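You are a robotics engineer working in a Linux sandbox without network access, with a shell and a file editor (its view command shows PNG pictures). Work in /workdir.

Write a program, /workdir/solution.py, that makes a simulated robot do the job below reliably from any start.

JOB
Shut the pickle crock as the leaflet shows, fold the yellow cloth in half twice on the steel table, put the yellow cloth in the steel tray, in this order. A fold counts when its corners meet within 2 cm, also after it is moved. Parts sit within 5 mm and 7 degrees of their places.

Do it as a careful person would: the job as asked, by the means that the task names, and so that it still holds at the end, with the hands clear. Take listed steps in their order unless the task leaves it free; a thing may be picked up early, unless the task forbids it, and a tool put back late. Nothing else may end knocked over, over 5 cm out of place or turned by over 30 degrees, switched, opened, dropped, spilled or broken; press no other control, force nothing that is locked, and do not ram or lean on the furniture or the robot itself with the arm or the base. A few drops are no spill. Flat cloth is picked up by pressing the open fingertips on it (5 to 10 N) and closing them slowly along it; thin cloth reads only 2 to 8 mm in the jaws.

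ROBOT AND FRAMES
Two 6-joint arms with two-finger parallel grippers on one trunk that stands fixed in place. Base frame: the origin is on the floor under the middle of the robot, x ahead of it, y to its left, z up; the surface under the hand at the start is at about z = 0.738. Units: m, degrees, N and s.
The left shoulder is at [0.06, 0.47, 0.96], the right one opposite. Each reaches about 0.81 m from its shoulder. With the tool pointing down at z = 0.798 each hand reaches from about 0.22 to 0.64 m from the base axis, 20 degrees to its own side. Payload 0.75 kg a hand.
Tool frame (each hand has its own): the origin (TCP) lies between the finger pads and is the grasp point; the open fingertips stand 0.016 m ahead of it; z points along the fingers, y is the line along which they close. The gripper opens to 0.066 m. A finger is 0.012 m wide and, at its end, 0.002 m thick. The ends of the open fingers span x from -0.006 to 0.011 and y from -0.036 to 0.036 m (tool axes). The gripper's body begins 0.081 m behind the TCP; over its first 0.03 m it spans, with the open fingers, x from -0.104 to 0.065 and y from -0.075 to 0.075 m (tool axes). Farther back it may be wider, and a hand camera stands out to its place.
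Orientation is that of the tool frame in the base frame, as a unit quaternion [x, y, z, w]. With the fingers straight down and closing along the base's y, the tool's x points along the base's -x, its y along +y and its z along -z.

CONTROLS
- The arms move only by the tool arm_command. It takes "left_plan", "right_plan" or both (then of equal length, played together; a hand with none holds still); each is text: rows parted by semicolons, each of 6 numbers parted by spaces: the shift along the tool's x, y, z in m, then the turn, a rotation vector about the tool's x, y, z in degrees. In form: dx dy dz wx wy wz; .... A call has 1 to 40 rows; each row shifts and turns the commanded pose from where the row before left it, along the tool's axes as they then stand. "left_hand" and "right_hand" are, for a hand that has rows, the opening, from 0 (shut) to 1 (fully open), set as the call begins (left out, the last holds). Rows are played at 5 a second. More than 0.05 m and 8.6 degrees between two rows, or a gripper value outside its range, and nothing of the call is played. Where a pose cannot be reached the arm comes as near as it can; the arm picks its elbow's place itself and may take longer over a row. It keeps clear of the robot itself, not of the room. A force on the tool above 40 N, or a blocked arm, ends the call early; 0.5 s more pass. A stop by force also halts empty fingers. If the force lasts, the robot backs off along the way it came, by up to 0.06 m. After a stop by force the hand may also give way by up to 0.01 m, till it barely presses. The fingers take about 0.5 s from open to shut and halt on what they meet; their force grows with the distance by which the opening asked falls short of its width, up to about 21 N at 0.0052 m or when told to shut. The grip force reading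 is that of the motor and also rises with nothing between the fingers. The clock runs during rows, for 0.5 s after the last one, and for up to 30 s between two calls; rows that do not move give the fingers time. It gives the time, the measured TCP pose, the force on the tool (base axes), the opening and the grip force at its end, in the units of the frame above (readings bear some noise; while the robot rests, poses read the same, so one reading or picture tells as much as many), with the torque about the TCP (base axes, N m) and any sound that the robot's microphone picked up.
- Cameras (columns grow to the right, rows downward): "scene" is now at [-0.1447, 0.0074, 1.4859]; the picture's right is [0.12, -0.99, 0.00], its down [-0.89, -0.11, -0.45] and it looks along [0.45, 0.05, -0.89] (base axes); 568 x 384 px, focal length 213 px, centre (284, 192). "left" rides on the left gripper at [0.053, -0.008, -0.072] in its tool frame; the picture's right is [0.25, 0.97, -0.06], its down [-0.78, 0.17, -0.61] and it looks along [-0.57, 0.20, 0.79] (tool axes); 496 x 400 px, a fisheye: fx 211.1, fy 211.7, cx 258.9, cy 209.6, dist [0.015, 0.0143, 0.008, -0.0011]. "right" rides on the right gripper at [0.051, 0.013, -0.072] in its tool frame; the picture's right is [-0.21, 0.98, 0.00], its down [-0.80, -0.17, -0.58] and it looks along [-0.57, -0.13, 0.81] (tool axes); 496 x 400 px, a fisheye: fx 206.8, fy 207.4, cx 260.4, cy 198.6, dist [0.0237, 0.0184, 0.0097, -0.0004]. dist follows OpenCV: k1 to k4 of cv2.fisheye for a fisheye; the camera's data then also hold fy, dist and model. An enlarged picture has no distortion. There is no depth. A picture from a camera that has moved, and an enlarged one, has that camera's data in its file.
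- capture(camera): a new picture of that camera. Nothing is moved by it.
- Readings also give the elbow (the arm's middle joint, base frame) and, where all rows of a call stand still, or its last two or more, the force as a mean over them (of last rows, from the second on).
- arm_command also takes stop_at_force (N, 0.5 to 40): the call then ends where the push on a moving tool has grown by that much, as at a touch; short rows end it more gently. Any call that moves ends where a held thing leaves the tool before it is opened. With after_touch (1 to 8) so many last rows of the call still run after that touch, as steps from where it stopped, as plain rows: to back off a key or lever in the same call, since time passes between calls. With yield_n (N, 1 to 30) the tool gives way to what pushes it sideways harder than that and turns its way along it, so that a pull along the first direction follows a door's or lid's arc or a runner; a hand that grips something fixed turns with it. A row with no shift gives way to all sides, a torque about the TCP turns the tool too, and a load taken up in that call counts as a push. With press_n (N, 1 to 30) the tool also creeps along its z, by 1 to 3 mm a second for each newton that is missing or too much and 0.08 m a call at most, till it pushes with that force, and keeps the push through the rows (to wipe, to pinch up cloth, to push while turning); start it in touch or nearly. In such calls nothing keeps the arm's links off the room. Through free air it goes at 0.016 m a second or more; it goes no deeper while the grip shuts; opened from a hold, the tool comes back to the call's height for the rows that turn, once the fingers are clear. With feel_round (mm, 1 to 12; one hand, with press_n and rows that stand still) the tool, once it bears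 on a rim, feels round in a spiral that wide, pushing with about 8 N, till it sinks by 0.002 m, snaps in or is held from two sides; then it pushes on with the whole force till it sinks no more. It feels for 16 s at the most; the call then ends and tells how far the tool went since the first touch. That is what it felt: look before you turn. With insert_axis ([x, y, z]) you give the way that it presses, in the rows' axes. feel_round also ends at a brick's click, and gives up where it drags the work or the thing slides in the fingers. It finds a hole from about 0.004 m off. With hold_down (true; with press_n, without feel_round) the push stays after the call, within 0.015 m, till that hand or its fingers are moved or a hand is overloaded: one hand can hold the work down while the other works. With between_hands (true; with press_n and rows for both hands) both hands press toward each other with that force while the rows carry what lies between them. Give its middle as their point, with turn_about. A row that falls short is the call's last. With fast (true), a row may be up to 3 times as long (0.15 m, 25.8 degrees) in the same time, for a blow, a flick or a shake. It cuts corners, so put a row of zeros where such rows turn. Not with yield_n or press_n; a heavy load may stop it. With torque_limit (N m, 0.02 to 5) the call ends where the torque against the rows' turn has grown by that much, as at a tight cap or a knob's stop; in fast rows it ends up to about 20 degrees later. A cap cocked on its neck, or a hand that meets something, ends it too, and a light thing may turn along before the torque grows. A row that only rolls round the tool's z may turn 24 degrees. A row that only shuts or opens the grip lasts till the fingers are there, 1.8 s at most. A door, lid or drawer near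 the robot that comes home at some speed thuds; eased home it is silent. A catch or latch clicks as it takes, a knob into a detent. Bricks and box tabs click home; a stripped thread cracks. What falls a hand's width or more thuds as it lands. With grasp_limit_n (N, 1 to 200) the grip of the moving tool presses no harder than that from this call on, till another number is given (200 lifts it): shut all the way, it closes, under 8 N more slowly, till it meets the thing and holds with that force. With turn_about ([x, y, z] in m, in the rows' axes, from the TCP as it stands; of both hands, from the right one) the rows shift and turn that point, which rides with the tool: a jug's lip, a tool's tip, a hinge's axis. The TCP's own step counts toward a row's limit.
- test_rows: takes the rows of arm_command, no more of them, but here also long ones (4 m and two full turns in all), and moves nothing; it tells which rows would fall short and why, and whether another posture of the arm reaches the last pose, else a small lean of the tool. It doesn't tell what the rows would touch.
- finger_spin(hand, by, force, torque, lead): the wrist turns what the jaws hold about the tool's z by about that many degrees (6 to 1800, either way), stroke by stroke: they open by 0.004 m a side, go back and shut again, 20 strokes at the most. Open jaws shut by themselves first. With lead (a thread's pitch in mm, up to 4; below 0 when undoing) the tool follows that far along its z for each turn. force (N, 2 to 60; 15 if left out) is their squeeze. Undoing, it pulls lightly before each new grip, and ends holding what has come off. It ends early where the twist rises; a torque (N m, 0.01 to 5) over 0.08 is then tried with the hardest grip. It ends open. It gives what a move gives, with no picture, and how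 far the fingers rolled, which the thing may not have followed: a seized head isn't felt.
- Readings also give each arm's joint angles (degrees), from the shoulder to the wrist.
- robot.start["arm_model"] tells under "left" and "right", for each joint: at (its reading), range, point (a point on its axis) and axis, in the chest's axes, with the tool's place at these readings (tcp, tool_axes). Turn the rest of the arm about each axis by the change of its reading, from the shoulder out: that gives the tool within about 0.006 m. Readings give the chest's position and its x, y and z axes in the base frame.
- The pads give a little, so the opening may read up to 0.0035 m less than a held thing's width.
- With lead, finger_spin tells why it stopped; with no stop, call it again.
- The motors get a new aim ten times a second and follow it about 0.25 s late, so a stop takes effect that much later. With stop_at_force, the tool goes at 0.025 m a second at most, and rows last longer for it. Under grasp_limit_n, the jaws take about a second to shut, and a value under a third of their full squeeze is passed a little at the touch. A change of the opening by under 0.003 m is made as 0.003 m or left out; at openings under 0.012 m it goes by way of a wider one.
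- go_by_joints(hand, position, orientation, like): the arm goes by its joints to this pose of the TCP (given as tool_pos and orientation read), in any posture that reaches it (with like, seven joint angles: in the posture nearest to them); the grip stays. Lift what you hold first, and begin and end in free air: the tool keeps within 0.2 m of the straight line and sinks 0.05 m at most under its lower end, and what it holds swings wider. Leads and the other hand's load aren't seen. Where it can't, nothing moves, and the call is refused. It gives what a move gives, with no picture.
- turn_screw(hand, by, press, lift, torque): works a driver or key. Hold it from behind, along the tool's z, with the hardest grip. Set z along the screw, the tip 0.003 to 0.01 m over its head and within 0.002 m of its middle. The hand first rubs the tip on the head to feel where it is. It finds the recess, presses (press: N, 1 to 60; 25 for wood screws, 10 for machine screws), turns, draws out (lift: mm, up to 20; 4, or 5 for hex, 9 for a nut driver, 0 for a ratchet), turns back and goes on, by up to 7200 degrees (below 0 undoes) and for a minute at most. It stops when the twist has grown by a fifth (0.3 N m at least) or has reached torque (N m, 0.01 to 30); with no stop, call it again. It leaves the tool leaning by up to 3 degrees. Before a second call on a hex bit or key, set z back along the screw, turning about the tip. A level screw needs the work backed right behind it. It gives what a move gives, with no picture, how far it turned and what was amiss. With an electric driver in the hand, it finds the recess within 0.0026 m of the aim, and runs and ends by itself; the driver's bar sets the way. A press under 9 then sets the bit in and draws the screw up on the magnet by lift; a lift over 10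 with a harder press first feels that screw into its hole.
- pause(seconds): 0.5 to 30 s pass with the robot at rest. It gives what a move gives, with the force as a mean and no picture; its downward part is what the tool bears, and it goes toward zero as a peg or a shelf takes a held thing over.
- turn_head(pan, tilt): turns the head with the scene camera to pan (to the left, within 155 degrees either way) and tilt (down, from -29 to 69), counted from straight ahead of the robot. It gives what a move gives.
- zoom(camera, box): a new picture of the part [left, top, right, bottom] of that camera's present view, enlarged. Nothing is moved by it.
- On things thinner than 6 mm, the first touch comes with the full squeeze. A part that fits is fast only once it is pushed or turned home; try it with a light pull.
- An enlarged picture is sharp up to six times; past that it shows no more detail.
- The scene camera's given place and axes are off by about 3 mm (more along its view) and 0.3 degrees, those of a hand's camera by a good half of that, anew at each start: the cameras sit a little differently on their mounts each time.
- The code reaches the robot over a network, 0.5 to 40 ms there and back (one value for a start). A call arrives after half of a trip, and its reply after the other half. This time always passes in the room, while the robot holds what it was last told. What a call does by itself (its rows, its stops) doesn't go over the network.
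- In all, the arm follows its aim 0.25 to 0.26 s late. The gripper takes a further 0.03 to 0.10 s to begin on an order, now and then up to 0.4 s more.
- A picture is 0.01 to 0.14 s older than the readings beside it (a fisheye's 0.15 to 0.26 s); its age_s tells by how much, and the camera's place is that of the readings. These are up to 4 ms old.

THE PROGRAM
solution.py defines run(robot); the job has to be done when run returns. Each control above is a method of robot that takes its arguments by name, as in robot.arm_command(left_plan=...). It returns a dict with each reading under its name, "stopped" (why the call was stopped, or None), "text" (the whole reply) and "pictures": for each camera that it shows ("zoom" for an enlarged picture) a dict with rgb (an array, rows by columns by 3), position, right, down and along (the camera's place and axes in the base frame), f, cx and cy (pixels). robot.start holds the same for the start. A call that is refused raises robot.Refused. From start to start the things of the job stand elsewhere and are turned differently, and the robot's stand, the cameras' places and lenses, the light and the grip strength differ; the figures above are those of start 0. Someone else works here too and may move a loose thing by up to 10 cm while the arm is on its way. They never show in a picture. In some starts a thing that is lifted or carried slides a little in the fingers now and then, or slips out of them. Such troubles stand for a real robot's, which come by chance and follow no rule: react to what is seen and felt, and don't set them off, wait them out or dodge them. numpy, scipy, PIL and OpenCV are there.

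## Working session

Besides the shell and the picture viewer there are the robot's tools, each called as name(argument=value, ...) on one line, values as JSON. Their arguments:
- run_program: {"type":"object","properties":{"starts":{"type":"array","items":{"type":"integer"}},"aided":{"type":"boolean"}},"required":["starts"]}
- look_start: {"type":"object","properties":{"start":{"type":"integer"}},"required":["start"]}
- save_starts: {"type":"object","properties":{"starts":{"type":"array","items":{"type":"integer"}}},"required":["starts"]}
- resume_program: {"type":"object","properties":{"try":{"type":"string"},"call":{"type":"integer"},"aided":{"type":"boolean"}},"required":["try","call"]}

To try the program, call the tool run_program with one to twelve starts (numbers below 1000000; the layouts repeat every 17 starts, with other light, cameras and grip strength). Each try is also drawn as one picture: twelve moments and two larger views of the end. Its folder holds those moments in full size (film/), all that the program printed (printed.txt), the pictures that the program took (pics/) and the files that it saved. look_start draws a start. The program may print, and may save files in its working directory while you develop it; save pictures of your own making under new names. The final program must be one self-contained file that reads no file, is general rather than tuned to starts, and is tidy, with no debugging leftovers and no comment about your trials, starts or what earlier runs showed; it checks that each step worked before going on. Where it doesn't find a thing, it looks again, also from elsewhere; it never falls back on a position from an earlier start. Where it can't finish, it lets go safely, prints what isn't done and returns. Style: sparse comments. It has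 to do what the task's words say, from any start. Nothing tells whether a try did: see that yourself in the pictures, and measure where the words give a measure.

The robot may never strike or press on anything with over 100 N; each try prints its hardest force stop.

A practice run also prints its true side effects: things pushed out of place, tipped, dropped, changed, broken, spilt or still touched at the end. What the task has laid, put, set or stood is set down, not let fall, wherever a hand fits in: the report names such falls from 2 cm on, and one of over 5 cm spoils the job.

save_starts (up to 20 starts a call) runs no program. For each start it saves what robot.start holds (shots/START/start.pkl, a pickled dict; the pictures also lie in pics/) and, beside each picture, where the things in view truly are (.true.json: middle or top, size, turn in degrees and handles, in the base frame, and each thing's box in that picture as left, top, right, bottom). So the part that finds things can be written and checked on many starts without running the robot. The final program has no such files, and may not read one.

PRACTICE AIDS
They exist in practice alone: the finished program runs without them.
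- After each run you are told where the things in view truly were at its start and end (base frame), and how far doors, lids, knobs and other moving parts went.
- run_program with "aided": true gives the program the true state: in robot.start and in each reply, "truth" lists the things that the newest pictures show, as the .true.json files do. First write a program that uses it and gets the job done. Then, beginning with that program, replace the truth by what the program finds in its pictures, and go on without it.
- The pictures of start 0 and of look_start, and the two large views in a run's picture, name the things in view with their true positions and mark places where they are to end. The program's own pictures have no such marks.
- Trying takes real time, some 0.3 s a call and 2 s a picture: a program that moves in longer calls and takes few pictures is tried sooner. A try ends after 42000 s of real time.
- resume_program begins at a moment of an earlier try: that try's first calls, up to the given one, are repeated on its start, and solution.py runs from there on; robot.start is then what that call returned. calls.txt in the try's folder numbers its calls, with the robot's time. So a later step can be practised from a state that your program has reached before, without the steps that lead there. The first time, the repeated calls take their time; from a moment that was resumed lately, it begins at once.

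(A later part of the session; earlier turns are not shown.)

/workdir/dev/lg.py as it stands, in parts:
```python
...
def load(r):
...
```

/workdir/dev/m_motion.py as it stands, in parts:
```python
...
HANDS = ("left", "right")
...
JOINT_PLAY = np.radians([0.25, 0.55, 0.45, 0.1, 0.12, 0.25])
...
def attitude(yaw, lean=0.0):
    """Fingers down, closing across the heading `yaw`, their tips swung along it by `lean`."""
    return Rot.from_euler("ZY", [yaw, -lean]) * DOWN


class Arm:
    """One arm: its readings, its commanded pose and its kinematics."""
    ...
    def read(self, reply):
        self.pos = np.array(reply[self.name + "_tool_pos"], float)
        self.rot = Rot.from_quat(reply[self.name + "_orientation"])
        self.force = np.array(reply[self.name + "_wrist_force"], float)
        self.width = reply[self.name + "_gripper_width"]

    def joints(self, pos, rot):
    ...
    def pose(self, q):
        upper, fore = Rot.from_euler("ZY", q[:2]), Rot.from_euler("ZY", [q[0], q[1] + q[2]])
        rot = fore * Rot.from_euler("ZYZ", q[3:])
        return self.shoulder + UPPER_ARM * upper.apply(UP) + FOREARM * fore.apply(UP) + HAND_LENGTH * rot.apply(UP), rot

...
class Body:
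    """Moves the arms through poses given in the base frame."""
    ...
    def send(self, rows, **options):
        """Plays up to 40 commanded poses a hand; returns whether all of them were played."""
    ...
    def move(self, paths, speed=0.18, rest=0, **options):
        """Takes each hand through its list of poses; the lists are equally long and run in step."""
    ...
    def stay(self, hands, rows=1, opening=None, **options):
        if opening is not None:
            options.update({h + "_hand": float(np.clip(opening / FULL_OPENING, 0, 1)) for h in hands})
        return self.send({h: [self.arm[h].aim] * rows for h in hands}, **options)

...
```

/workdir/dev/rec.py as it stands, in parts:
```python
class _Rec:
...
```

```bash
cd /workdir/dev; cat m_vision.py; cat rec.py ids.py lg.py env.py show.py
```

```text
class View:
    """A picture, its camera, and the maps in which edges are sought."""

    def __init__(self, picture):
        self.rgb = picture["rgb"]
        self.pos = np.array(picture["position"], float)
        self.axes = Rot.from_matrix(np.transpose([picture[k] for k in ("right", "down", "along")])).as_matrix()
        self.focal = np.array([picture["f"], picture.get("fy", picture["f"])])
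        self.centre = np.array([picture["cx"], picture["cy"]]) - 0.5
        self.fisheye = picture.get("dist") if picture.get("model") == "fisheye" else None
        self.size = np.array(self.rgb.shape[1::-1])
        soft = cv2.GaussianBlur(self.rgb.astype(np.float32), (0, 0), 0.8)
        red, green, blue = np.moveaxis(soft, 2, 0)
        self.peak = soft.max(2)
        self.light = np.log(soft.mean(2) + 15)
        self.warm = 2 * (red - blue) / (red + blue + 30)
        self.yellow = 2 * (np.minimum(red, green) - blue) / (green + blue + 30)
        self.ruddy = (red - green) / np.maximum(red - blue, 10)

    def lens(self, angle):
        return angle * (1 + sum(k * angle ** (2 * i + 2) for i, k in enumerate(self.fisheye)))

    def pixel(self, points):
        q = (np.asarray(points) - self.pos) @ self.axes
        if self.fisheye is None:
            return q[..., :2] / np.maximum(q[..., 2:], 1e-4) * self.focal + self.centre
        angle = np.arctan2(np.linalg.norm(q[..., :2], axis=-1, keepdims=True), q[..., 2:])
        return unit(q[..., :2]) * self.lens(np.minimum(angle, 1.6)) * self.focal + self.centre

    def ray(self, pixels):
        m = (np.asarray(pixels, float) - self.centre) / self.focal
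        if self.fisheye is None:
            return unit(np.concatenate([m, np.ones_like(m[..., :1])], -1)) @ self.axes.T
        angles = np.linspace(0, 1.6, 800)
        angle = np.interp(np.linalg.norm(m, axis=-1, keepdims=True), self.lens(angles), angles)
        return np.concatenate([unit(m) * np.sin(angle), np.cos(angle)], -1) @ self.axes.T

    def point(self, pixels, z):
        d = self.ray(pixels)
        return self.pos + d * (z - self.pos[2]) / np.minimum(d[..., 2:], -1e-3)

    def shows(self, pixels, margin=3):
        return np.all((pixels > margin) & (pixels < self.size - 1 - margin), axis=-1)


def sample(image, pixels):
    return ndi.map_coordinates(image, [pixels[..., 1], pixels[..., 0]], order=1, mode="nearest")


def grid(centre, yaw, half_x, half_y, cell):
    a, b = np.meshgrid(np.arange(-half_x, half_x, cell), np.arange(-half_y, half_y, cell), indexing="ij")
    return centre + a[..., None] * direction(yaw) + b[..., None] * direction(yaw + np.pi / 2)


def box_corners(centre, yaw, size):
    return np.array([centre + direction(yaw) * size[0] * a / 2 + direction(yaw + np.pi / 2) * size[1] * b / 2
                     for a, b in ((-1, -1), (1, -1), (1, 1), (-1, 1))])


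def polygon_edge(corners, count=30):
    """Points and tangents along a polygon that runs counter-clockwise."""
    sides = np.roll(corners, -1, 0) - corners
    share = np.linspace(0.06, 0.94, count)[None, :, None]
    return (corners[:, None] + share * sides[:, None]).reshape(-1, 3), np.repeat(unit(sides), count, 0)


def circle_edge(centre, axis, radius, count=60):
    angle = np.linspace(0, 2 * np.pi, count, endpoint=False)[:, None]
    a = unit(np.cross([0, 1, 0], axis))
    b = np.cross(axis, a)
    return centre + radius * (np.cos(angle) * a + np.sin(angle) * b), np.cos(angle) * b - np.sin(angle) * a


def edge_normals(view, points, tangents):
    at = view.pixel(points)
    along = unit(view.pixel(points + 1e-4 * tangents) - at)
    return at, along[..., ::-1] * [-1, 1]


LEAST_STEP = {"light": 0.05, "line": 0.05, "warm": 0.08, "yellow": 0.1, "stone": 0.08}
ROBOT_PEAK = 62


def find_edges(view, points, tangents, kind, reach):
    """For each model point the strongest fall of a map across the edge: pixels, normals, validity."""
    at, normal = edge_normals(view, points, tangents)
    steps = np.arange(-reach - 1, reach + 2.0)
    line = at[:, None] + steps[None, :, None] * normal[:, None]
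    profile = sample(getattr(view, "light" if kind == "line" else kind), line)
    fall = profile[:, :-2] - profile[:, 2:]
    fall = abs(fall) if kind == "line" else fall
    best = fall.argmax(1)
    good = (best > 0) & (best < 2 * reach)
    best = np.clip(best, 1, 2 * reach - 1)
    a, b, c = (fall[np.arange(len(best)), best + k] for k in (-1, 0, 1))
    hit = at + (best - reach + np.clip(0.5 * (a - c) / (a - 2 * b + c - 1e-9), -1, 1))[:, None] * normal
    good &= (b > LEAST_STEP[kind]) & view.shows(hit) & (sample(view.peak, hit + 4 * normal) > ROBOT_PEAK)
    return hit, normal, good


def edge_misses(view, points, found):
    hit, normal, good = found
    return ((view.pixel(points) - hit) * normal).sum(1)[good]


def robust(miss, scale):
    return np.sign(miss) * np.sqrt(np.log1p((miss / scale) ** 2))


def fit_edges(views, model, guess, spread, reaches=(10, 6, 3, 3)):
    """Fits model(x, view) -> [(points, tangents, map)]; returns x and the share of points that agree."""
    guess, spread = np.array(guess, float), np.array(spread, float)
    x = guess
    for reach in reaches:
        found = [[find_edges(v, *edge, reach) for edge in model(x, v)] for v in views]

        def misses(x):
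            return np.concatenate([edge_misses(v, edge[0], f) for v, fs in zip(views, found)
                                   for edge, f in zip(model(x, v), fs)])

        scaled = least_squares(lambda s: np.r_[robust(misses(guess + s * spread), reach / 4), s],
                               (x - guess) / spread, max_nfev=12).x
        x = guess + scaled * spread
    return x, np.sum(abs(misses(x)) < 1.5) / sum(len(f[2]) for fs in found for f in fs)


def find_rectangle(view, centre, span, size, signed, avoid=None):
    """The best place and yaw for a level rectangle's outline near `centre`."""
    cell, best = 0.003, (-np.inf, None, None)
    half = np.round(np.array(size[:2]) / cell / 2).astype(int)
    for yaw in np.radians(np.arange(-45, 45.1, 1.5)):
        points = grid(centre, yaw, *span, cell)
        pixels = view.pixel(points)
        top = sample(view.light, pixels)
        plain = view.shows(pixels) & (True if avoid is None else sample(avoid, pixels) < 0.5)
        score = 0
        for axis in (0, 1):
            slope = np.gradient(top, axis=axis) * plain
            for side in (-1, 1):
                edge = np.clip(-side * slope, -0.03, 0.03) if signed else np.minimum(abs(slope), 0.08)
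                edge = ndi.uniform_filter1d(edge, int(1.8 * half[1 - axis]), 1 - axis, mode="constant")
                edge = ndi.shift(edge, -side * half[axis] * np.eye(2)[axis], order=0)
                score = score + np.sqrt(np.maximum(ndi.gaussian_filter1d(edge, 0.7, axis), 0))
        at = np.unravel_index(score.argmax(), score.shape)
        if score[at] > best[0]:
            best = (score[at], points[at], yaw)
    return best[1:]


def cloth_mask(view, grey, z):
    """The largest yellow patch; `grey` is how yellow the bare table reads."""
    coloured = (view.yellow > grey + 0.3) & (view.peak > ROBOT_PEAK)
    core = ndi.binary_opening(coloured & (view.ruddy < 0.36), iterations=2)
    labels, count = ndi.label(core)
    if not count:
        return core
    core = labels == 1 + np.bincount(labels.ravel())[1:].argmax()
    alike = coloured & (view.ruddy < np.median(view.ruddy[core]) + 0.17)
    return ndi.binary_fill_holes(ndi.binary_propagation(core, mask=alike | core))


def cloth_edge(view, mask, z):
    """The cloth's rim on the table as points and tangents, without where the robot hides it."""
    contours = cv2.findContours(mask.astype(np.uint8), cv2.RETR_EXTERNAL, cv2.CHAIN_APPROX_NONE)[0]
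    rim = ndi.gaussian_filter1d(max(contours, key=len)[:, 0].astype(float), 1.5, axis=0, mode="wrap")
    points = view.point(rim, z)
    tangents = unit(np.roll(points, -3, 0) - np.roll(points, 3, 0))
    hit, _, good = find_edges(view, points, tangents, "yellow", 3)
    return view.point(hit, z)[good], tangents[good]

class _Rec:
    def __init__(s, robot):
        s._r = robot; s.start = robot.start; s.Refused = robot.Refused; s.n = 0
        s.f = open('log.pkl', 'wb'); s._dump('start', {}, robot.start); s.truth = robot.start.get('truth')
    def _dump(s, name, kw, r):
        import pickle
        q = dict(r); q['pictures'] = {c: {k: v for k, v in p.items() if k != 'rgb'} for c, p in r.get('pictures', {}).items()}
        pickle.dump((s.n, name, kw, q), s.f); s.f.flush()
    def __getattr__(s, name):
        def call(**kw):
            r = getattr(s._r, name)(**kw)
            s.n += 1; s._dump(name, kw, r)
            if r.get('truth'): s.truth = r['truth']
            return r
        return call
_DBG = open('dbg.txt', 'w')
def dbg(*a):
    print(*a, file=_DBG, flush=True)

_IDS={(212.6, 211.1): 0, (218.8, 213.1): 1, (237.4, 204.5): 2, (285.2, 228.5): 3, (249.6, 200.6): 4, (219.1, 212.1): 5, (224.1, 206.2): 6, (217.5, 202.3): 7, (244.3, 221.4): 8, (272.9, 214.4): 9, (219.2, 219.7): 10, (247.1, 206.8): 11, (278.4, 215.3): 12, (256.5, 208.7): 13, (217.7, 211.1): 14, (244.4, 220.4): 15, (248.3, 233.8): 16, (264.7, 213.2): 17, (227.0, 223.7): 18, (229.2, 205.6): 19, (252.0, 224.1): 20, (264.2, 217.3): 21, (227.9, 215.3): 22, (245.1, 217.8): 23, (241.7, 221.4): 24, (274.9, 210.4): 25, (270.2, 208.3): 26, (271.3, 199.4): 27, (233.3, 207.8): 28, (283.9, 198.3): 29, (260.9, 216.6): 30, (252.9, 208.0): 31, (253.6, 218.1): 32, (269.5, 205.1): 33, (258.5, 222.8): 34, (239.4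, 196.8): 35, (254.1, 204.1): 36, (258.8, 214.3): 37, (278.2, 209.7): 38, (227.6, 211.6): 39, (257.2, 230.1): 40, (251.5, 202.4): 41, (253.8, 212.3): 42, (245.5, 211.4): 43, (223.5, 227.3): 44, (229.5, 202.7): 45, (286.0, 214.7): 46, (231.6, 202.1): 47, (276.2, 221.0): 48, (274.8, 203.5): 49, (281.8, 215.5): 50, (215.9, 218.7): 51, (263.3, 196.7): 52, (215.1, 212.0): 53, (248.8, 208.9): 54, (285.0, 220.9): 55, (292.4, 209.7): 56, (286.3, 210.0): 57, (225.2, 212.4): 58, (284.0, 213.8): 59, (275.8, 207.9): 60, (271.1, 210.9): 61, (227.8, 217.7): 62, (236.7, 205.9): 63, (291.7, 206.3): 64, (262.4, 214.6): 65, (221.5, 224.6): 66, (246.9, 194.7): 67, (224.2, 217.0): 68, (240.5, 215.7): 69, (277.2, 224.4): 70, (219.6, 208.2): 71, (216.4, 203.4): 72, (288.1, 209.2): 73, (222.2, 214.9): 74, (230.0, 193.6): 75, (274.0, 215.9): 76}
def _sid(robot):
    p=robot.start["pictures"]; return _IDS.get((p["scene"]["f"],p["left"]["f"]),0)
import pickle,glob,json,numpy as np
from PIL import Image
def rundir(r):
    r=str(r)
    if '_' in r: a,b=r.split('_'); return sorted(glob.glob(f'/workdir/runs/{int(a):03d}_*{b}'),key=len)[0]
    return sorted(glob.glob(f'/workdir/runs/{int(r):03d}_*'))[0]
def load(r):
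    L={};f=open(rundir(r)+'/log.pkl','rb')
    files=sorted(glob.glob(rundir(r)+'/pics/*.png'),key=lambda p:int(p.split('/')[-1].split('_')[0]))
    files=[p for p in files if not p.split('/')[-1].startswith('000')]
    while 1:
        try: n,name,kw,q=pickle.load(f)
        except EOFError: return L
        if n>0 and name!='note':
            for c,p in q['pictures'].items():
                p['file']=files.pop(0) if files else None
        L[n]=(name,kw,q)
def pic(L,n):
    p=dict(next(iter(L[n][2]['pictures'].values())))
    p['rgb']=np.array(Image.open(p['file']).convert('RGB'));return p
import sys,os,time
from lg import *; from mont import mont; from survey import things
np.set_printoptions(precision=1,suppress=True,linewidth=200)
for _f in os.environ.get('MODS','m_motion m_vision m_scene').split():
    if os.path.exists(f'/workdir/dev/{_f}.py'): exec(compile(open(f'/workdir/dev/{_f}.py').read(),f'/workdir/dev/{_f}.py','exec'))
S10=[1,2,6,9,10,12,13,14,16,17,21,22]
def show(V,sets,scale=1):
    im=cv2.resize(V.rgb,None,fx=scale,fy=scale)
    for U,col in sets:
        for u in np.reshape(U,(-1,2)):
            if np.all(abs(u)<5000): cv2.circle(im,tuple((((u+.5)*scale-.5)*16).astype(int)),12,col,-1,cv2.LINE_AA,4)
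    return im
def gray(a,lo,hi): return np.repeat((np.clip((a-lo)/(hi-lo),0,1)*255).astype(np.uint8)[...,None],3,2)
import sys
from lg import *; from mont import mont
# show.py cols scale run:n,n,n run:n..  (n may be a-b)
F=[]
for a in sys.argv[3:]:
    r,ns=a.split(':');L=load(r)
    for n in ns.split(','):
        lo,hi=(n.split('-')*2)[:2]
        F+=[next(iter(L[k][2]['pictures'].values()))['file'] for k in range(int(lo),int(hi)+1) if k in L and L[k][2]['pictures']]
mont(F,'/workdir/v/a.png',int(sys.argv[1]),float(sys.argv[2]))
```

```bash
cd /workdir/dev; cat a6.py; echo ------; cat a7.py; echo ------; cat t5.py; echo -----; cat t3.py; echo ----; cat t4.py; cat survey.py mont.py
```

```text
from env import *
BOARD=(.33,.21,.008);TRAY=(.275,.21,.022)
for s in S10:
    L=load(f'10_{s}');T=things(s);W=View(pic(L,4));B=View(pic(L,5));Y=View(pic(L,7))
    t=time.time()
    grey=np.median(sample(W.warm,W.pixel(grid(np.array([.5,0,.74]),0,.3,.5,.01))))
    avoid=ndi.maximum_filter((W.warm>grey+.3).astype(np.float32),5)
    c,yaw=find_rectangle(W,np.array([.5,0,.748]),(.45,.7),BOARD,True,avoid)
    def model(x,v):
        P,D=polygon_edge(box_corners(x[:3],x[3],BOARD))
        out=np.cross(D,UP);P=P-UP*BOARD[2]*(((v.pos-P)*out).sum(1)>0)[:,None]
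        return [(P,D,'light')]
    x,q=fit_edges([B],model,[*c,yaw],[.03,.03,.03,.1]);tb=T['crock work board'][0]
    x2,q2=fit_edges([B],lambda x,v:[(*polygon_edge(box_corners(x[:3],x[3],BOARD)),'light')],[*c,yaw],[.03,.03,.03,.1])
    tt=T['steel table'][0]
    x4,q4=fit_edges([W,B,Y],lambda x,v:[(*polygon_edge(box_corners(x[:3],x[3],(.712,.962))),'line')],[*tt['top'],np.radians(tt['yaw']+90)],[.03,.03,.03,.1],(5,3,3))
    c,yaw=find_rectangle(W,np.array([.5,-.3,x[2]+.014]),(.4,.4),TRAY,False,avoid);ty=T['cloth tray'][0]
    x3,q3=fit_edges([Y],lambda y,v:[(*polygon_edge(box_corners(at_height(y,x[2]+.014),y[2],TRAY)),'line')],[*c[:2],yaw],[.03,.03,.1],(5,3,3))
    print(s,'grey %.2f'%grey,'board',(x[:3]-tb['centre']-[0,0,.004])*1000,'%.1f %.2f'%(np.degrees(x[3])-90-tb['yaw'],q),(x2[:3]-tb['centre']-[0,0,.004])*1000,'%.2f'%q2,'table',(x4[:3]-tt['top'])*1000,'tray',(c[:2]-ty['top'][:2])*1000,(x3[:2]-ty['top'][:2])*1000,'%.1f %.2f'%(np.degrees(x3[2])-90-ty['yaw'],q3),'%.1fs'%(time.time()-t))
------
from env import *
BOARD=(.33,.21,.008);TRAY=(.275,.21,.022)
OUT={};ims=[]
for s in S10:
    L=load(f'10_{s}');T=things(s);W=View(pic(L,4));B=View(pic(L,5));C=View(pic(L,6))
    g=W.pixel(grid(np.array([.5,0,.74]),0,.3,.5,.01));grey=np.median(sample(W.warm,g));gy=np.median(sample(W.yellow,g))
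    avoid=ndi.maximum_filter((W.warm>grey+.3).astype(np.float32),5)
    c,yaw=find_rectangle(W,np.array([.5,0,.748]),(.45,.7),BOARD,True,avoid)
    x,q=fit_edges([B],lambda x,v:[(*polygon_edge(box_corners(x[:3],x[3],BOARD)),'light')],[*c,yaw],[.03,.03,.03,.1])
    m=cloth_mask(C,gy,0);P,D=cloth_edge(C,m,x[2]-.006)
    print(s,(x[:3]-T['crock work board'][0]['centre'])*1000,q,'ruddy',np.percentile(C.ruddy[m],[1,50,99])*100,'yel',np.percentile(C.yellow[m]-gy,[1,50,99])*100)
    M=[(*polygon_edge(box_corners(x[:3],x[3],BOARD)),'light'),(P[::6],D[::6],'yellow')]
    for h in HANDS:
      prev=None
      for n,(name,kw,q) in L.items():
        if 'left_tool_pos' in q: last=q
        if name=='capture' and kw['camera']==h:
            V=View(pic(L,n));R0,p0=V.axes.copy(),V.pos.copy();tcp=np.array(last[h+'_tool_pos'])
            def model(x,v):
                E=Rot.from_rotvec(x[3:]).as_matrix();v.axes=E@R0;v.pos=tcp+x[:3]+E@(p0-tcp);return M
            if prev is None:
                best=(-9,None);A=np.radians(np.arange(-8,8.1,2))
                for w in np.stack(np.meshgrid(A,A,A),-1).reshape(-1,3):
                    sc=0
                    for p,d,k in model(np.r_[0,0,0,w],V):
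                        at,nn=edge_normals(V,p,d);f=getattr(V,k)
                        sc+=(np.clip(sample(f,at-5*nn)-sample(f,at+5*nn),0,.3)*(sample(V.peak,at+5*nn)>62)*V.shows(at)).sum()
                    if sc>best[0]: best=(sc,w)
                prev=np.r_[0,0,0,best[1]]
            y,qq=fit_edges([V],model,prev,[.003]*3+[.02]*3,(14,8,5,3,3))
            if n<13: prev=y
            OUT.setdefault((s,h),[]).append((tcp,last[h+'_orientation'],y,qq))
            if s in (9,12,21): print('  ',h[0],n,y[:3]*1000,np.degrees(y[3:]),'%.2f'%qq)
            if n<13: model(y,V);ims.append(show(V,[(V.pixel(m[0]),(255,0,255)) for m in M]))
pickle.dump(OUT,open('cal.pkl','wb'));mont(ims,'../v/a.png',6,.6)
------
def run(robot):
    robot=_Rec(robot);b=Body(robot)
    T={t['name']:t for t in robot.truth}
    b.move({h:[(np.array([.30,.6*b.arm[h].side,1.05]),DOWN)] for h in HANDS},speed=.22)
    robot.turn_head(pan=0,tilt=52)
    c=robot.capture(camera='scene')['pictures']['scene']
    def zoom(P,w):
        d=np.array(P)-c['position'];k=c['f']/(d@c['along'])
        u=np.array([c['cx']+k*d@c['right'],c['cy']+k*d@c['down']]);w*=k
        return robot.zoom(camera='scene',box=[int(u[0]-w),int(u[1]-w*.676),int(u[0]+w),int(u[1]+w*.676)])
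    zoom([.5,0,.74],.68)
    B=np.array(T['crock work board']['centre']);C=np.array(T['yellow cloth']['centre']);Y=np.array(T['cloth tray']['top'])
    zoom(B+[.05,0,0],.3);zoom(C,.28);zoom(Y,.22)
    zoom(B+[.11,0,.02],.15);zoom(B+[-.07,0,0],.16)
    for k,(p,yaw,lean) in enumerate([([.46,.2,1.02],-.3,0),([.36,.12,.93],-1.0,0),([.55,.17,.95],.3,0),([.6,.17,.9],-.5,.45),([.45,.33,.95],0,0),([.33,.2,.88],.2,0),([.42,.05,.88],-1.4,.1)]):
        b.move({h:[(np.array(p)*[1,b.arm[h].side,1]+[0,.12*b.arm[h].side*(k==6),0],attitude(yaw*b.arm[h].side,lean))] for h in HANDS},speed=.22,rest=3)
        if 'reach' in b.reply['text'] or b.reply['stopped']: dbg(b.reply['text'])
        for h in HANDS: robot.capture(camera=h)
-----

import os
np.set_printoptions(precision=1,suppress=True,linewidth=200)
class X:
    def __init__(s,robot):
        s.var=_sid(robot)//17
        s.robot=robot=_Rec(robot); s.b=Body(robot)
        s.z=[t for t in robot.truth if t['name']=='steel table'][0]['top'][2]
        s.T={t['name']:t for t in robot.truth}
        robot.turn_head(pan=0,tilt=52)
        s.cam=robot.capture(camera='scene')['pictures']['scene']
    def zoom(s,P,w):
        c=s.cam;d=np.array(P)-c['position'];k=c['f']/(d@c['along'])
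        u=np.array([c['cx']+k*d@c['right'],c['cy']+k*d@c['down']]);w*=k
        return s.robot.zoom(camera='scene',box=[int(u[0]-w),int(u[1]-w*.676),int(u[0]+w),int(u[1]+w*.676)])
    def cloth(s):
        for t in s.robot.truth:
            if t['name']=='yellow cloth': s.T['yellow cloth']=t
        return s.T['yellow cloth']
    def corners(s): return np.array(s.cloth()['own_corners'])
    def snap(s,tag,hands=()):
        for h in hands: s.robot.zoom(camera=h,box=[160,90,360,290])
        s.zoom(np.array(s.cloth()['centre'])+[0,0,.02],.26)
        dbg(s.robot.n,tag,(s.corners()*1000).astype(int).tolist())
    def st(s,tag,hands=HANDS):
        dbg(s.robot.n,tag,*[f'{h[0]} {s.b.arm[h].pos*1000} lag {(s.b.arm[h].pos-s.b.arm[h].aim[0])*1000} F {s.b.arm[h].force} w {s.b.arm[h].width*1000:.1f}' for h in hands],s.b.reply['stopped'],[f'{k}: {v}' for k,v in s.b.reply.items() if k not in s.robot.start and 'allow' not in k])
----
def run(robot):
    x=X(robot);b=x.b;print(os.getcwd(),x.var)
    C=x.corners() # NL NR FR FL
    far={'left':C[3],'right':C[2]};near={'left':C[0],'right':C[1]}
    yaw,off,op=[(0,(-.012,.025),.04),(-np.pi/2,(-.008,.015),.04),(-np.pi/4,(-.008,.008),.05),(0,(-.012,.008),.04),(-np.pi/4,(-.02,.02),.035)][x.var]
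    G={}
    for h in HANDS:
        a=b.arm[h];p=at_height(far[h]+[off[0],-a.side*off[1],0],x.z+TIP)
        G[h]=(p,attitude(yaw*a.side,a.least_lean(p,yaw*a.side)))
    b.move({h:[(p+[0,0,.06],r),(p+[0,0,.012],r)] for h,(p,r) in G.items()},left_hand=op/.066,right_hand=op/.066,rest=1);x.st('over')
    for i in range(3): b.settle({h:(p+[0,0,.008],r) for h,(p,r) in G.items()},tries=1);print([(b.arm[h].pos-G[h][0]-[0,0,.008])*1000 for h in HANDS])
    b.stay(HANDS,8,press_n=6);x.st('press');x.snap('pressed',['left'])
    b.stay(HANDS,7,opening=0,press_n=6,grasp_limit_n=60);x.st('shut');x.snap('shut',['left'])
    b.move({h:[(p+[-.02,0,.06],r)] for h,(p,r) in G.items()},speed=.1,rest=2);x.st('lift');x.snap('lifted',['left'])
    P={}
    for h in HANDS:
        a=b.arm[h];e=at_height(near[h]+[-off[0],-a.side*off[1],0],x.z+TIP+.012);p,r=G[h]
        P[h]=[(p+(e-p)*(1-np.cos(t))/2+UP*.12*np.sin(t),r) for t in np.linspace(.8,np.pi,8)]
    b.move(P,speed=.12,rest=2);x.st('placed');x.snap('placed',['left'])
    b.stay(HANDS,3,opening=.03)
    b.move({h:[(P[h][-1][0]+[-.005,0,.05],P[h][-1][1])] for h in HANDS},speed=.08);x.snap('rel',['left','right'])
    b.move({h:[(np.array([.33,.4*b.arm[h].side,1.0]),DOWN)] for h in HANDS});x.snap('end')
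import json,pickle,numpy as np,glob,sys
def things(s):
    T={}
    for c in ['scene','left','right']:
        for x in json.load(open(f'/workdir/shots/{s}/pics/000_{c}.true.json'))['things']:
            L=T.setdefault(x['name'],[])
            if not any(y.get('centre',y.get('top'))==x.get('centre',x.get('top')) for y in L): L.append(x)
    return T
if __name__=='__main__':
  S=sorted([int(p.split('/')[-1]) for p in glob.glob('shots/*')],key=lambda s:(s%17,s))
  for s in S:
    T=things(s)
    f=lambda n:' '.join('(%d,%d%s)'%(1000*x.get('centre',x.get('top'))[0],1000*x.get('centre',x.get('top'))[1],' T%d'%x['tilt'] if x.get('tilt') else '') for x in T.get(n,[]))
    print(s,'D',f('wooden disc'),'R',f('stone ring'),'L',f('crock lid'),'C',f('pickle crock'),'cl',f('yellow cloth'),T['yellow cloth'][0]['lies_open'],'tr',f('cloth tray'),int(T['cloth tray'][0]['yaw']))
import sys
from PIL import Image, ImageDraw
def mont(files,out,cols=3,scale=1.0):
    ims=[Image.open(f).convert('RGB') if isinstance(f,str) else Image.fromarray(f) for f in files]
    ims=[i.resize((int(i.width*scale),int(i.height*scale)),Image.LANCZOS) for i in ims]
    w=max(i.width for i in ims);h=max(i.height for i in ims)
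    W=Image.new('RGB',(w*cols,h*((len(ims)+cols-1)//cols)))
    for k,(i,f) in enumerate(zip(ims,files)):
        if isinstance(f,str):
            d=ImageDraw.Draw(i); t='/'.join(p for p in f.split('/')[-3:] if p not in('pics','runs')); d.rectangle([0,0,6*len(t),11],fill=(0,0,0)); d.text((1,0),t,fill=(0,255,255))
        W.paste(i,((k%cols)*w,(k//cols)*h))
    W.save(out)
if __name__=='__main__':
    mont(sys.argv[4:],sys.argv[1],int(sys.argv[2]),float(sys.argv[3]))
```

```bash
cd /workdir/dev; python show.py 4 0.7 7:23-27,34,40,46; python - <<'E'
from lg import *
L=load(7)
for n,(a,kw,q) in L.items():
    if a in('capture','zoom'): print(n,a,kw)
E
```

```text
22 capture {'camera': 'scene'}
23 zoom {'camera': 'scene', 'box': [144, 97, 424, 287]}
24 zoom {'camera': 'scene', 'box': [154, 130, 294, 225]}
25 zoom {'camera': 'scene', 'box': [154, 170, 294, 265]}
26 zoom {'camera': 'scene', 'box': [274, 130, 414, 225]}
27 zoom {'camera': 'scene', 'box': [274, 170, 414, 265]}
29 capture {'camera': 'left'}
31 capture {'camera': 'left'}
33 capture {'camera': 'left'}
34 zoom {'camera': 'left', 'box': [140, 90, 340, 250]}
35 zoom {'camera': 'scene', 'box': [154, 130, 294, 225]}
37 capture {'camera': 'left'}
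39 capture {'camera': 'left'}
40 zoom {'camera': 'left', 'box': [140, 90, 340, 250]}
41 zoom {'camera': 'scene', 'box': [154, 130, 294, 225]}
43 capture {'camera': 'left'}
45 capture {'camera': 'left'}
46 zoom {'camera': 'left', 'box': [140, 90, 340, 250]}
47 zoom {'camera': 'scene', 'box': [154, 130, 294, 225]}
49 capture {'camera': 'left'}
51 capture {'camera': 'left'}
53 capture {'camera': 'left'}
55 capture {'camera': 'left'}
57 capture {'camera': 'left'}
59 capture {'camera': 'left'}
62 capture {'camera': 'left'}
63 zoom {'camera': 'left', 'box': [140, 90, 340, 250]}
64 zoom {'camera': 'scene', 'box': [216, 125, 296, 179]}
66 capture {'camera': 'left'}
67 zoom {'camera': 'left', 'box': [140, 90, 340, 250]}
68 zoom {'camera': 'scene', 'box': [216, 125, 296, 179]}
70 capture {'camera': 'left'}
71 zoom {'camera': 'left', 'box': [140, 90, 340, 250]}
72 zoom {'camera': 'scene', 'box': [216, 125, 296, 179]}
74 capture {'camera': 'left'}
75 zoom {'camera': 'left', 'box': [140, 90, 340, 250]}
76 zoom {'camera': 'scene', 'box': [216, 125, 296, 179]}
```

View /workdir/v/a.png

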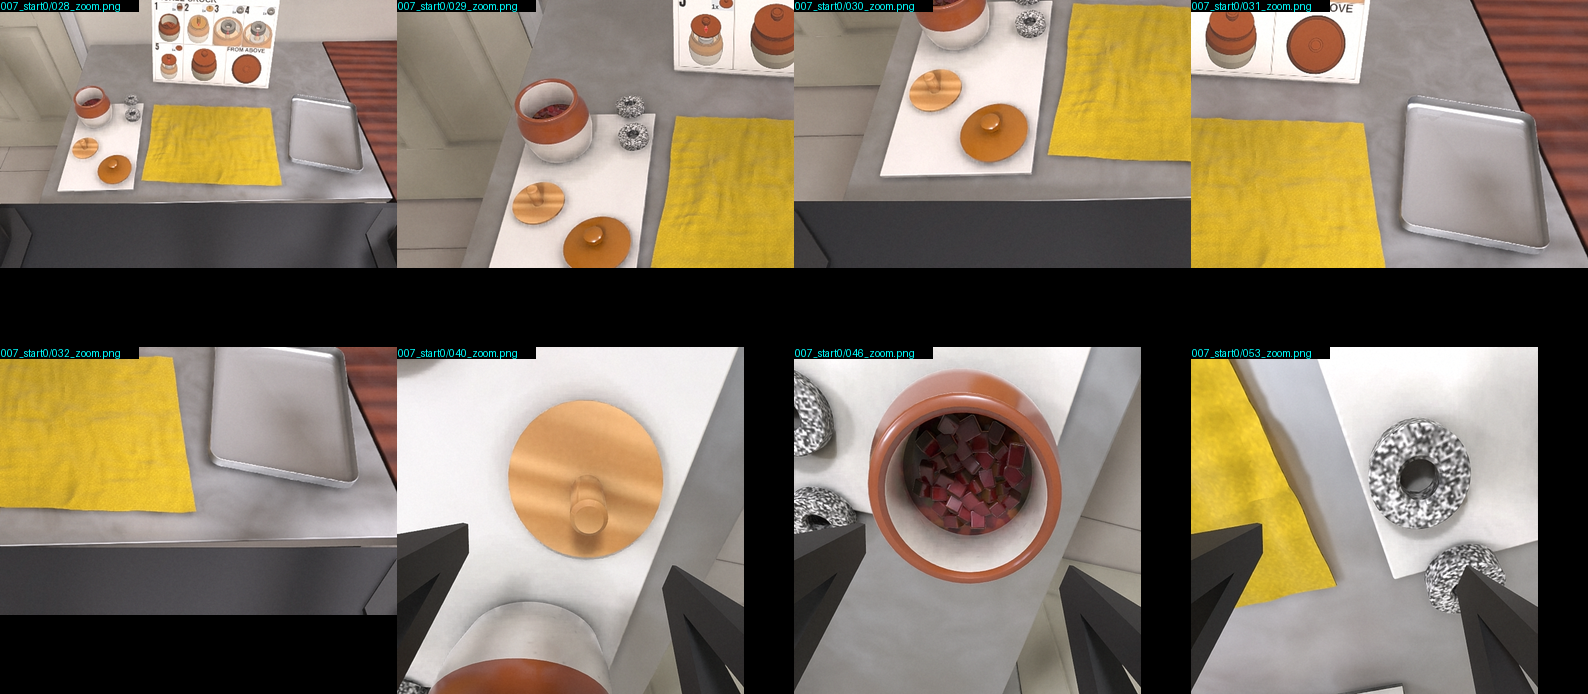

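```bash
cd /workdir/dev; cat > t6.py <<'E'

def run(robot):
    robot=_Rec(robot);b=Body(robot)
    rng=np.random.default_rng(1)
    for P,yaw,lean in [([.55,.35,.92],-.25,0),([.36,.12,.88],-.8,0)]:
        G={h:(np.array(P)*[1,b.arm[h].side,1],attitude(yaw*b.arm[h].side,lean)) for h in HANDS}
        b.move({h:[G[h]] for h in HANDS},rest=2)
        for i in range(30):
            rows={}
            for h in HANDS:
                a=b.arm[h];q0=a.joints(*G[h]);q=a.joints(*a.aim)
                q=q+rng.normal(size=6)*JOINT_PLAY*rng.choice([.5,1,2])-.2*(q-q0)
                rows[h]=[a.pose(q)]*(1+i%2)
            b.send(rows)
            if i%10==9: b.stay(HANDS,3)
E
cat m_motion.py rec.py t6.py > ../solution.py
```

```text
(no output)
```

run_program(starts=[0,3,4], aided=true)

```text
start 0: the program ran to its end; ended at 62 s after 68 calls; force stops 0; side effects: none; picture: runs/011_start0/film.png
truly, at the start (base frame, m): wooden disc middle [0.398, 0.345, 0.767], turned -89.0 degrees; stone ring middle [0.528, 0.217, 0.755], turned -78.0 degrees; stone ring middle [0.599, 0.233, 0.752], turned -84.0 degrees; crock lid middle [0.32, 0.242, 0.767], turned -89.0 degrees; yellow cloth middle [0.428, -0.04, 0.739], its own corners [[0.29, 0.163, 0.739], [0.27, -0.233, 0.743], [0.568, -0.244, 0.739], [0.584, 0.153, 0.739]], 100% lying open; steel table top [0.585, -0.041, 0.738], turned -89.0 degrees; cloth tray top [0.464, -0.397, 0.742], turned -103.0 degrees; crock work board middle [0.423, 0.291, 0.742], turned -89.0 degrees; pickle crock middle [0.525, 0.335, 0.796], turned -89.0 degrees
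truly, at the end (base frame, m): wooden disc middle [0.398, 0.345, 0.767], turned -89.0 degrees; stone ring middle [0.528, 0.217, 0.755], turned -78.0 degrees; stone ring middle [0.599, 0.233, 0.752], turned -84.0 degrees; crock lid middle [0.32, 0.242, 0.767], turned -89.0 degrees; yellow cloth middle [0.428, -0.04, 0.739], its own corners [[0.29, 0.163, 0.739], [0.27, -0.233, 0.743], [0.568, -0.244, 0.739], [0.584, 0.153, 0.739]], 100% lying open; steel table top [0.585, -0.041, 0.738], turned -89.0 degrees; cloth tray top [0.464, -0.397, 0.742], turned -103.0 degrees; crock work board middle [0.423, 0.291, 0.742], turned -89.0 degrees; pickle crock middle [0.525, 0.335, 0.796], turned -89.0 degrees; steel tray middle [0.464, -0.397, 0.749], turned -103.0 degrees; pickle crock leaflet middle [0.78, -0.05, 0.871], turned -95.0 degrees

start 3: the program ran to its end; ended at 62 s after 68 calls; force stops 0; side effects: none; picture: runs/011_start3/film.png
truly, at the start (base frame, m): wooden disc middle [0.399, 0.475, 0.763], turned 176.0 degrees; stone ring middle [0.506, 0.306, 0.751], turned -91.0 degrees; stone ring middle [0.57, 0.29, 0.751], turned -165.0 degrees; crock lid middle [0.355, 0.323, 0.763], turned -85.0 degrees; yellow cloth middle [0.515, 0.042, 0.735], its own corners [[0.351, 0.224, 0.735], [0.387, -0.171, 0.739], [0.683, -0.141, 0.735], [0.644, 0.254, 0.736]], 100% lying open; steel table top [0.637, 0.058, 0.735], turned -85.0 degrees; cloth tray top [0.548, -0.275, 0.739], turned -81.0 degrees; crock work board middle [0.454, 0.379, 0.739], turned -85.0 degrees; pickle crock middle [0.553, 0.429, 0.792], turned -85.0 degrees; steel tray middle [0.548, -0.275, 0.746], turned -81.0 degrees
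truly, at the end (base frame, m): wooden disc middle [0.399, 0.475, 0.763], turned 176.0 degrees; stone ring middle [0.506, 0.306, 0.751], turned -91.0 degrees; stone ring middle [0.57, 0.29, 0.751], turned -165.0 degrees; crock lid middle [0.355, 0.323, 0.763], turned -85.0 degrees; yellow cloth middle [0.515, 0.042, 0.735], its own corners [[0.351, 0.224, 0.735], [0.387, -0.171, 0.739], [0.683, -0.141, 0.735], [0.644, 0.254, 0.736]], 100% lying open; steel table top [0.637, 0.058, 0.735], turned -85.0 degrees; cloth tray top [0.548, -0.275, 0.739], turned -81.0 degrees; steel tray middle [0.548, -0.275, 0.746], turned -81.0 degrees; crock work board middle [0.454, 0.379, 0.739], turned -85.0 degrees; pickle crock middle [0.553, 0.429, 0.792], turned -85.0 degrees

start 4: the program ran to its end; ended at 63 s after 68 calls; force stops 0; side effects: none; picture: runs/011_start4/film.png
truly, at the start (base frame, m): wooden disc middle [0.449, 0.383, 0.765], turned -85.0 degrees; stone ring middle [0.465, 0.249, 0.753], turned 122.0 degrees; stone ring middle [0.652, 0.248, 0.751], turned 105.0 degrees; crock lid middle [0.379, 0.274, 0.765], turned -85.0 degrees; yellow cloth middle [0.555, -0.011, 0.737], its own corners [[0.394, 0.175, 0.737], [0.422, -0.221, 0.741], [0.719, -0.196, 0.737], [0.687, 0.2, 0.737]], 100% lying open; steel table top [0.664, 0.012, 0.736], turned -85.0 degrees; cloth tray top [0.581, -0.352, 0.74], turned -100.0 degrees; crock work board middle [0.478, 0.33, 0.74], turned -85.0 degrees; pickle crock middle [0.576, 0.382, 0.794], turned -85.0 degrees
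truly, at the end (base frame, m): wooden disc middle [0.449, 0.383, 0.765], turned -85.0 degrees; stone ring middle [0.465, 0.249, 0.753], turned 122.0 degrees; stone ring middle [0.652, 0.248, 0.751], turned 105.0 degrees; crock lid middle [0.379, 0.274, 0.765], turned -85.0 degrees; yellow cloth middle [0.555, -0.011, 0.737], its own corners [[0.394, 0.175, 0.737], [0.422, -0.221, 0.741], [0.719, -0.196, 0.737], [0.687, 0.2, 0.737]], 100% lying open; steel table top [0.664, 0.012, 0.736], turned -85.0 degrees; cloth tray top [0.581, -0.352, 0.74], turned -100.0 degrees; crock work board middle [0.478, 0.33, 0.74], turned -85.0 degrees; steel tray middle [0.581, -0.352, 0.747], turned -100.0 degrees; pickle crock middle [0.576, 0.382, 0.794], turned -85.0 degrees
```

```bash
cd /workdir/dev; cat > a8.py <<'E'
from env import *
def hist(r,h):
    L=load(r);a=Arm(h,L[0][2]);C=[];Q=[]
    for n,(name,kw,q) in L.items():
        if name!='arm_command': continue
        for row in kw.get(h+'_plan','0 0 0 0 0 0').split(';'):
            v=np.array(row.split(),float);p,R=a.aim;a.aim=(p+R.apply(v[:3]),R*Rot.from_rotvec(v[3:],degrees=True))
        a.read(q);C.append(a.joints(*a.aim));Q.append(a.joints(a.pos,a.rot))
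    return np.degrees(C),np.degrees(Q)
if __name__=='__main__':
  W=np.full((6*160,4*400,3),255,np.uint8)
  for k,(r,h,sl) in enumerate([('11_0','left',slice(0,34)),('11_3','left',slice(0,34)),('11_4','left',slice(0,34)),('11_4','right',slice(34,68))]):
    C,Q=hist(r,h);C,Q=C[sl],Q[sl]
    for j in range(6):
        m=C[:,j].mean();s=14/np.degrees(JOINT_PLAY[j])
        for A,col in((C,(255,0,0)),(Q,(0,0,255))):
            P=np.c_[k*400+10+np.arange(len(A))*11,j*160+80-(A[:,j]-m)*s].astype(np.int32)
            cv2.polylines(W,[P],False,col,1,cv2.LINE_AA)
            for p in P: cv2.circle(W,tuple(p),2,col,-1)
  Image.fromarray(W).save('../v/a.png')
  np.set_printoptions(precision=2)
  for r in ['11_0','11_3','11_4']:
    for h in HANDS:
      for sl in (slice(0,34),slice(34,68)):
        C,Q=hist(r,h);C,Q=C[sl],Q[sl];out=[]
        for j in range(6):
            def res(x):
                return np.clip(Q[:-1,j],C[1:,j]+x[0]-x[1],C[1:,j]+x[0]+x[1])-Q[1:,j]
            f=least_squares(res,[0,.1]);out.append('%5.2f %4.2f (%.2f)'%(*f.x,res(f.x).std()))
        print(r,h[0],' | '.join(out))
E
python a8.py
```

```text
11_0 l  0.05 0.26 (0.06) |  0.63 0.78 (0.09) | -0.13 0.45 (0.13) |  0.08 0.67 (0.10) |  0.20 0.15 (0.20) |  0.07 0.39 (0.07)
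11_0 l  0.01 0.19 (0.06) |  0.50 0.75 (0.08) | -0.45 0.46 (0.09) |  0.29 0.10 (0.09) |  0.60 -0.28 (0.12) | -0.13 0.42 (0.10)
11_0 r -0.17 0.31 (0.06) |  0.74 0.84 (0.07) |  0.24 0.47 (0.15) | -0.21 1.25 (0.11) | -0.07 0.10 (0.19) | -0.41 0.34 (0.09)
11_0 r -0.01 0.30 (0.05) |  0.19 0.69 (0.08) |  0.25 0.34 (0.11) |  0.25 0.07 (0.08) | -0.09 0.02 (0.16) | -0.23 0.35 (0.10)
11_3 l  0.05 0.33 (0.06) |  0.75 0.80 (0.08) | -0.44 0.62 (0.13) | -0.15 0.08 (0.07) |  0.38 0.11 (0.15) |  0.05 0.24 (0.12)
11_3 l  0.05 0.25 (0.06) |  0.58 0.86 (0.11) |  0.01 0.50 (0.23) | -0.06 0.74 (0.09) |  0.25 0.07 (0.18) | -0.14 0.25 (0.13)
11_3 r -0.19 0.26 (0.06) |  0.53 0.69 (0.08) |  0.22 0.35 (0.15) | -1.16 2.33 (0.09) | -0.03 0.05 (0.20) | -0.58 0.34 (0.15)
11_3 r -0.01 0.32 (0.09) | -0.19 0.66 (0.10) |  0.25 0.63 (0.13) |  0.10 0.23 (0.12) | -0.11 0.09 (0.16) | -0.21 0.29 (0.13)
11_4 l -0.02 0.37 (0.04) |  0.68 0.82 (0.10) | -0.37 0.47 (0.21) | -0.10 0.06 (0.09) |  0.27 0.21 (0.19) | -0.14 0.26 (0.08)
11_4 l -0.09 0.32 (0.07) |  0.55 0.68 (0.09) | -0.07 0.50 (0.21) |  0.69 0.11 (0.12) |  0.13 0.15 (0.17) | -0.30 0.37 (0.11)
11_4 r -0.21 0.22 (0.06) |  0.20 0.85 (0.08) |  0.50 0.59 (0.22) |  1.08 0.09 (0.06) | -0.09 0.10 (0.16) | -0.47 0.19 (0.13)
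11_4 r  0.06 0.22 (0.11) | -0.05 0.72 (0.12) |  0.34 0.44 (0.17) |  0.31 0.11 (0.13) | -0.02 0.08 (0.16) | -0.21 0.39 (0.14)
```

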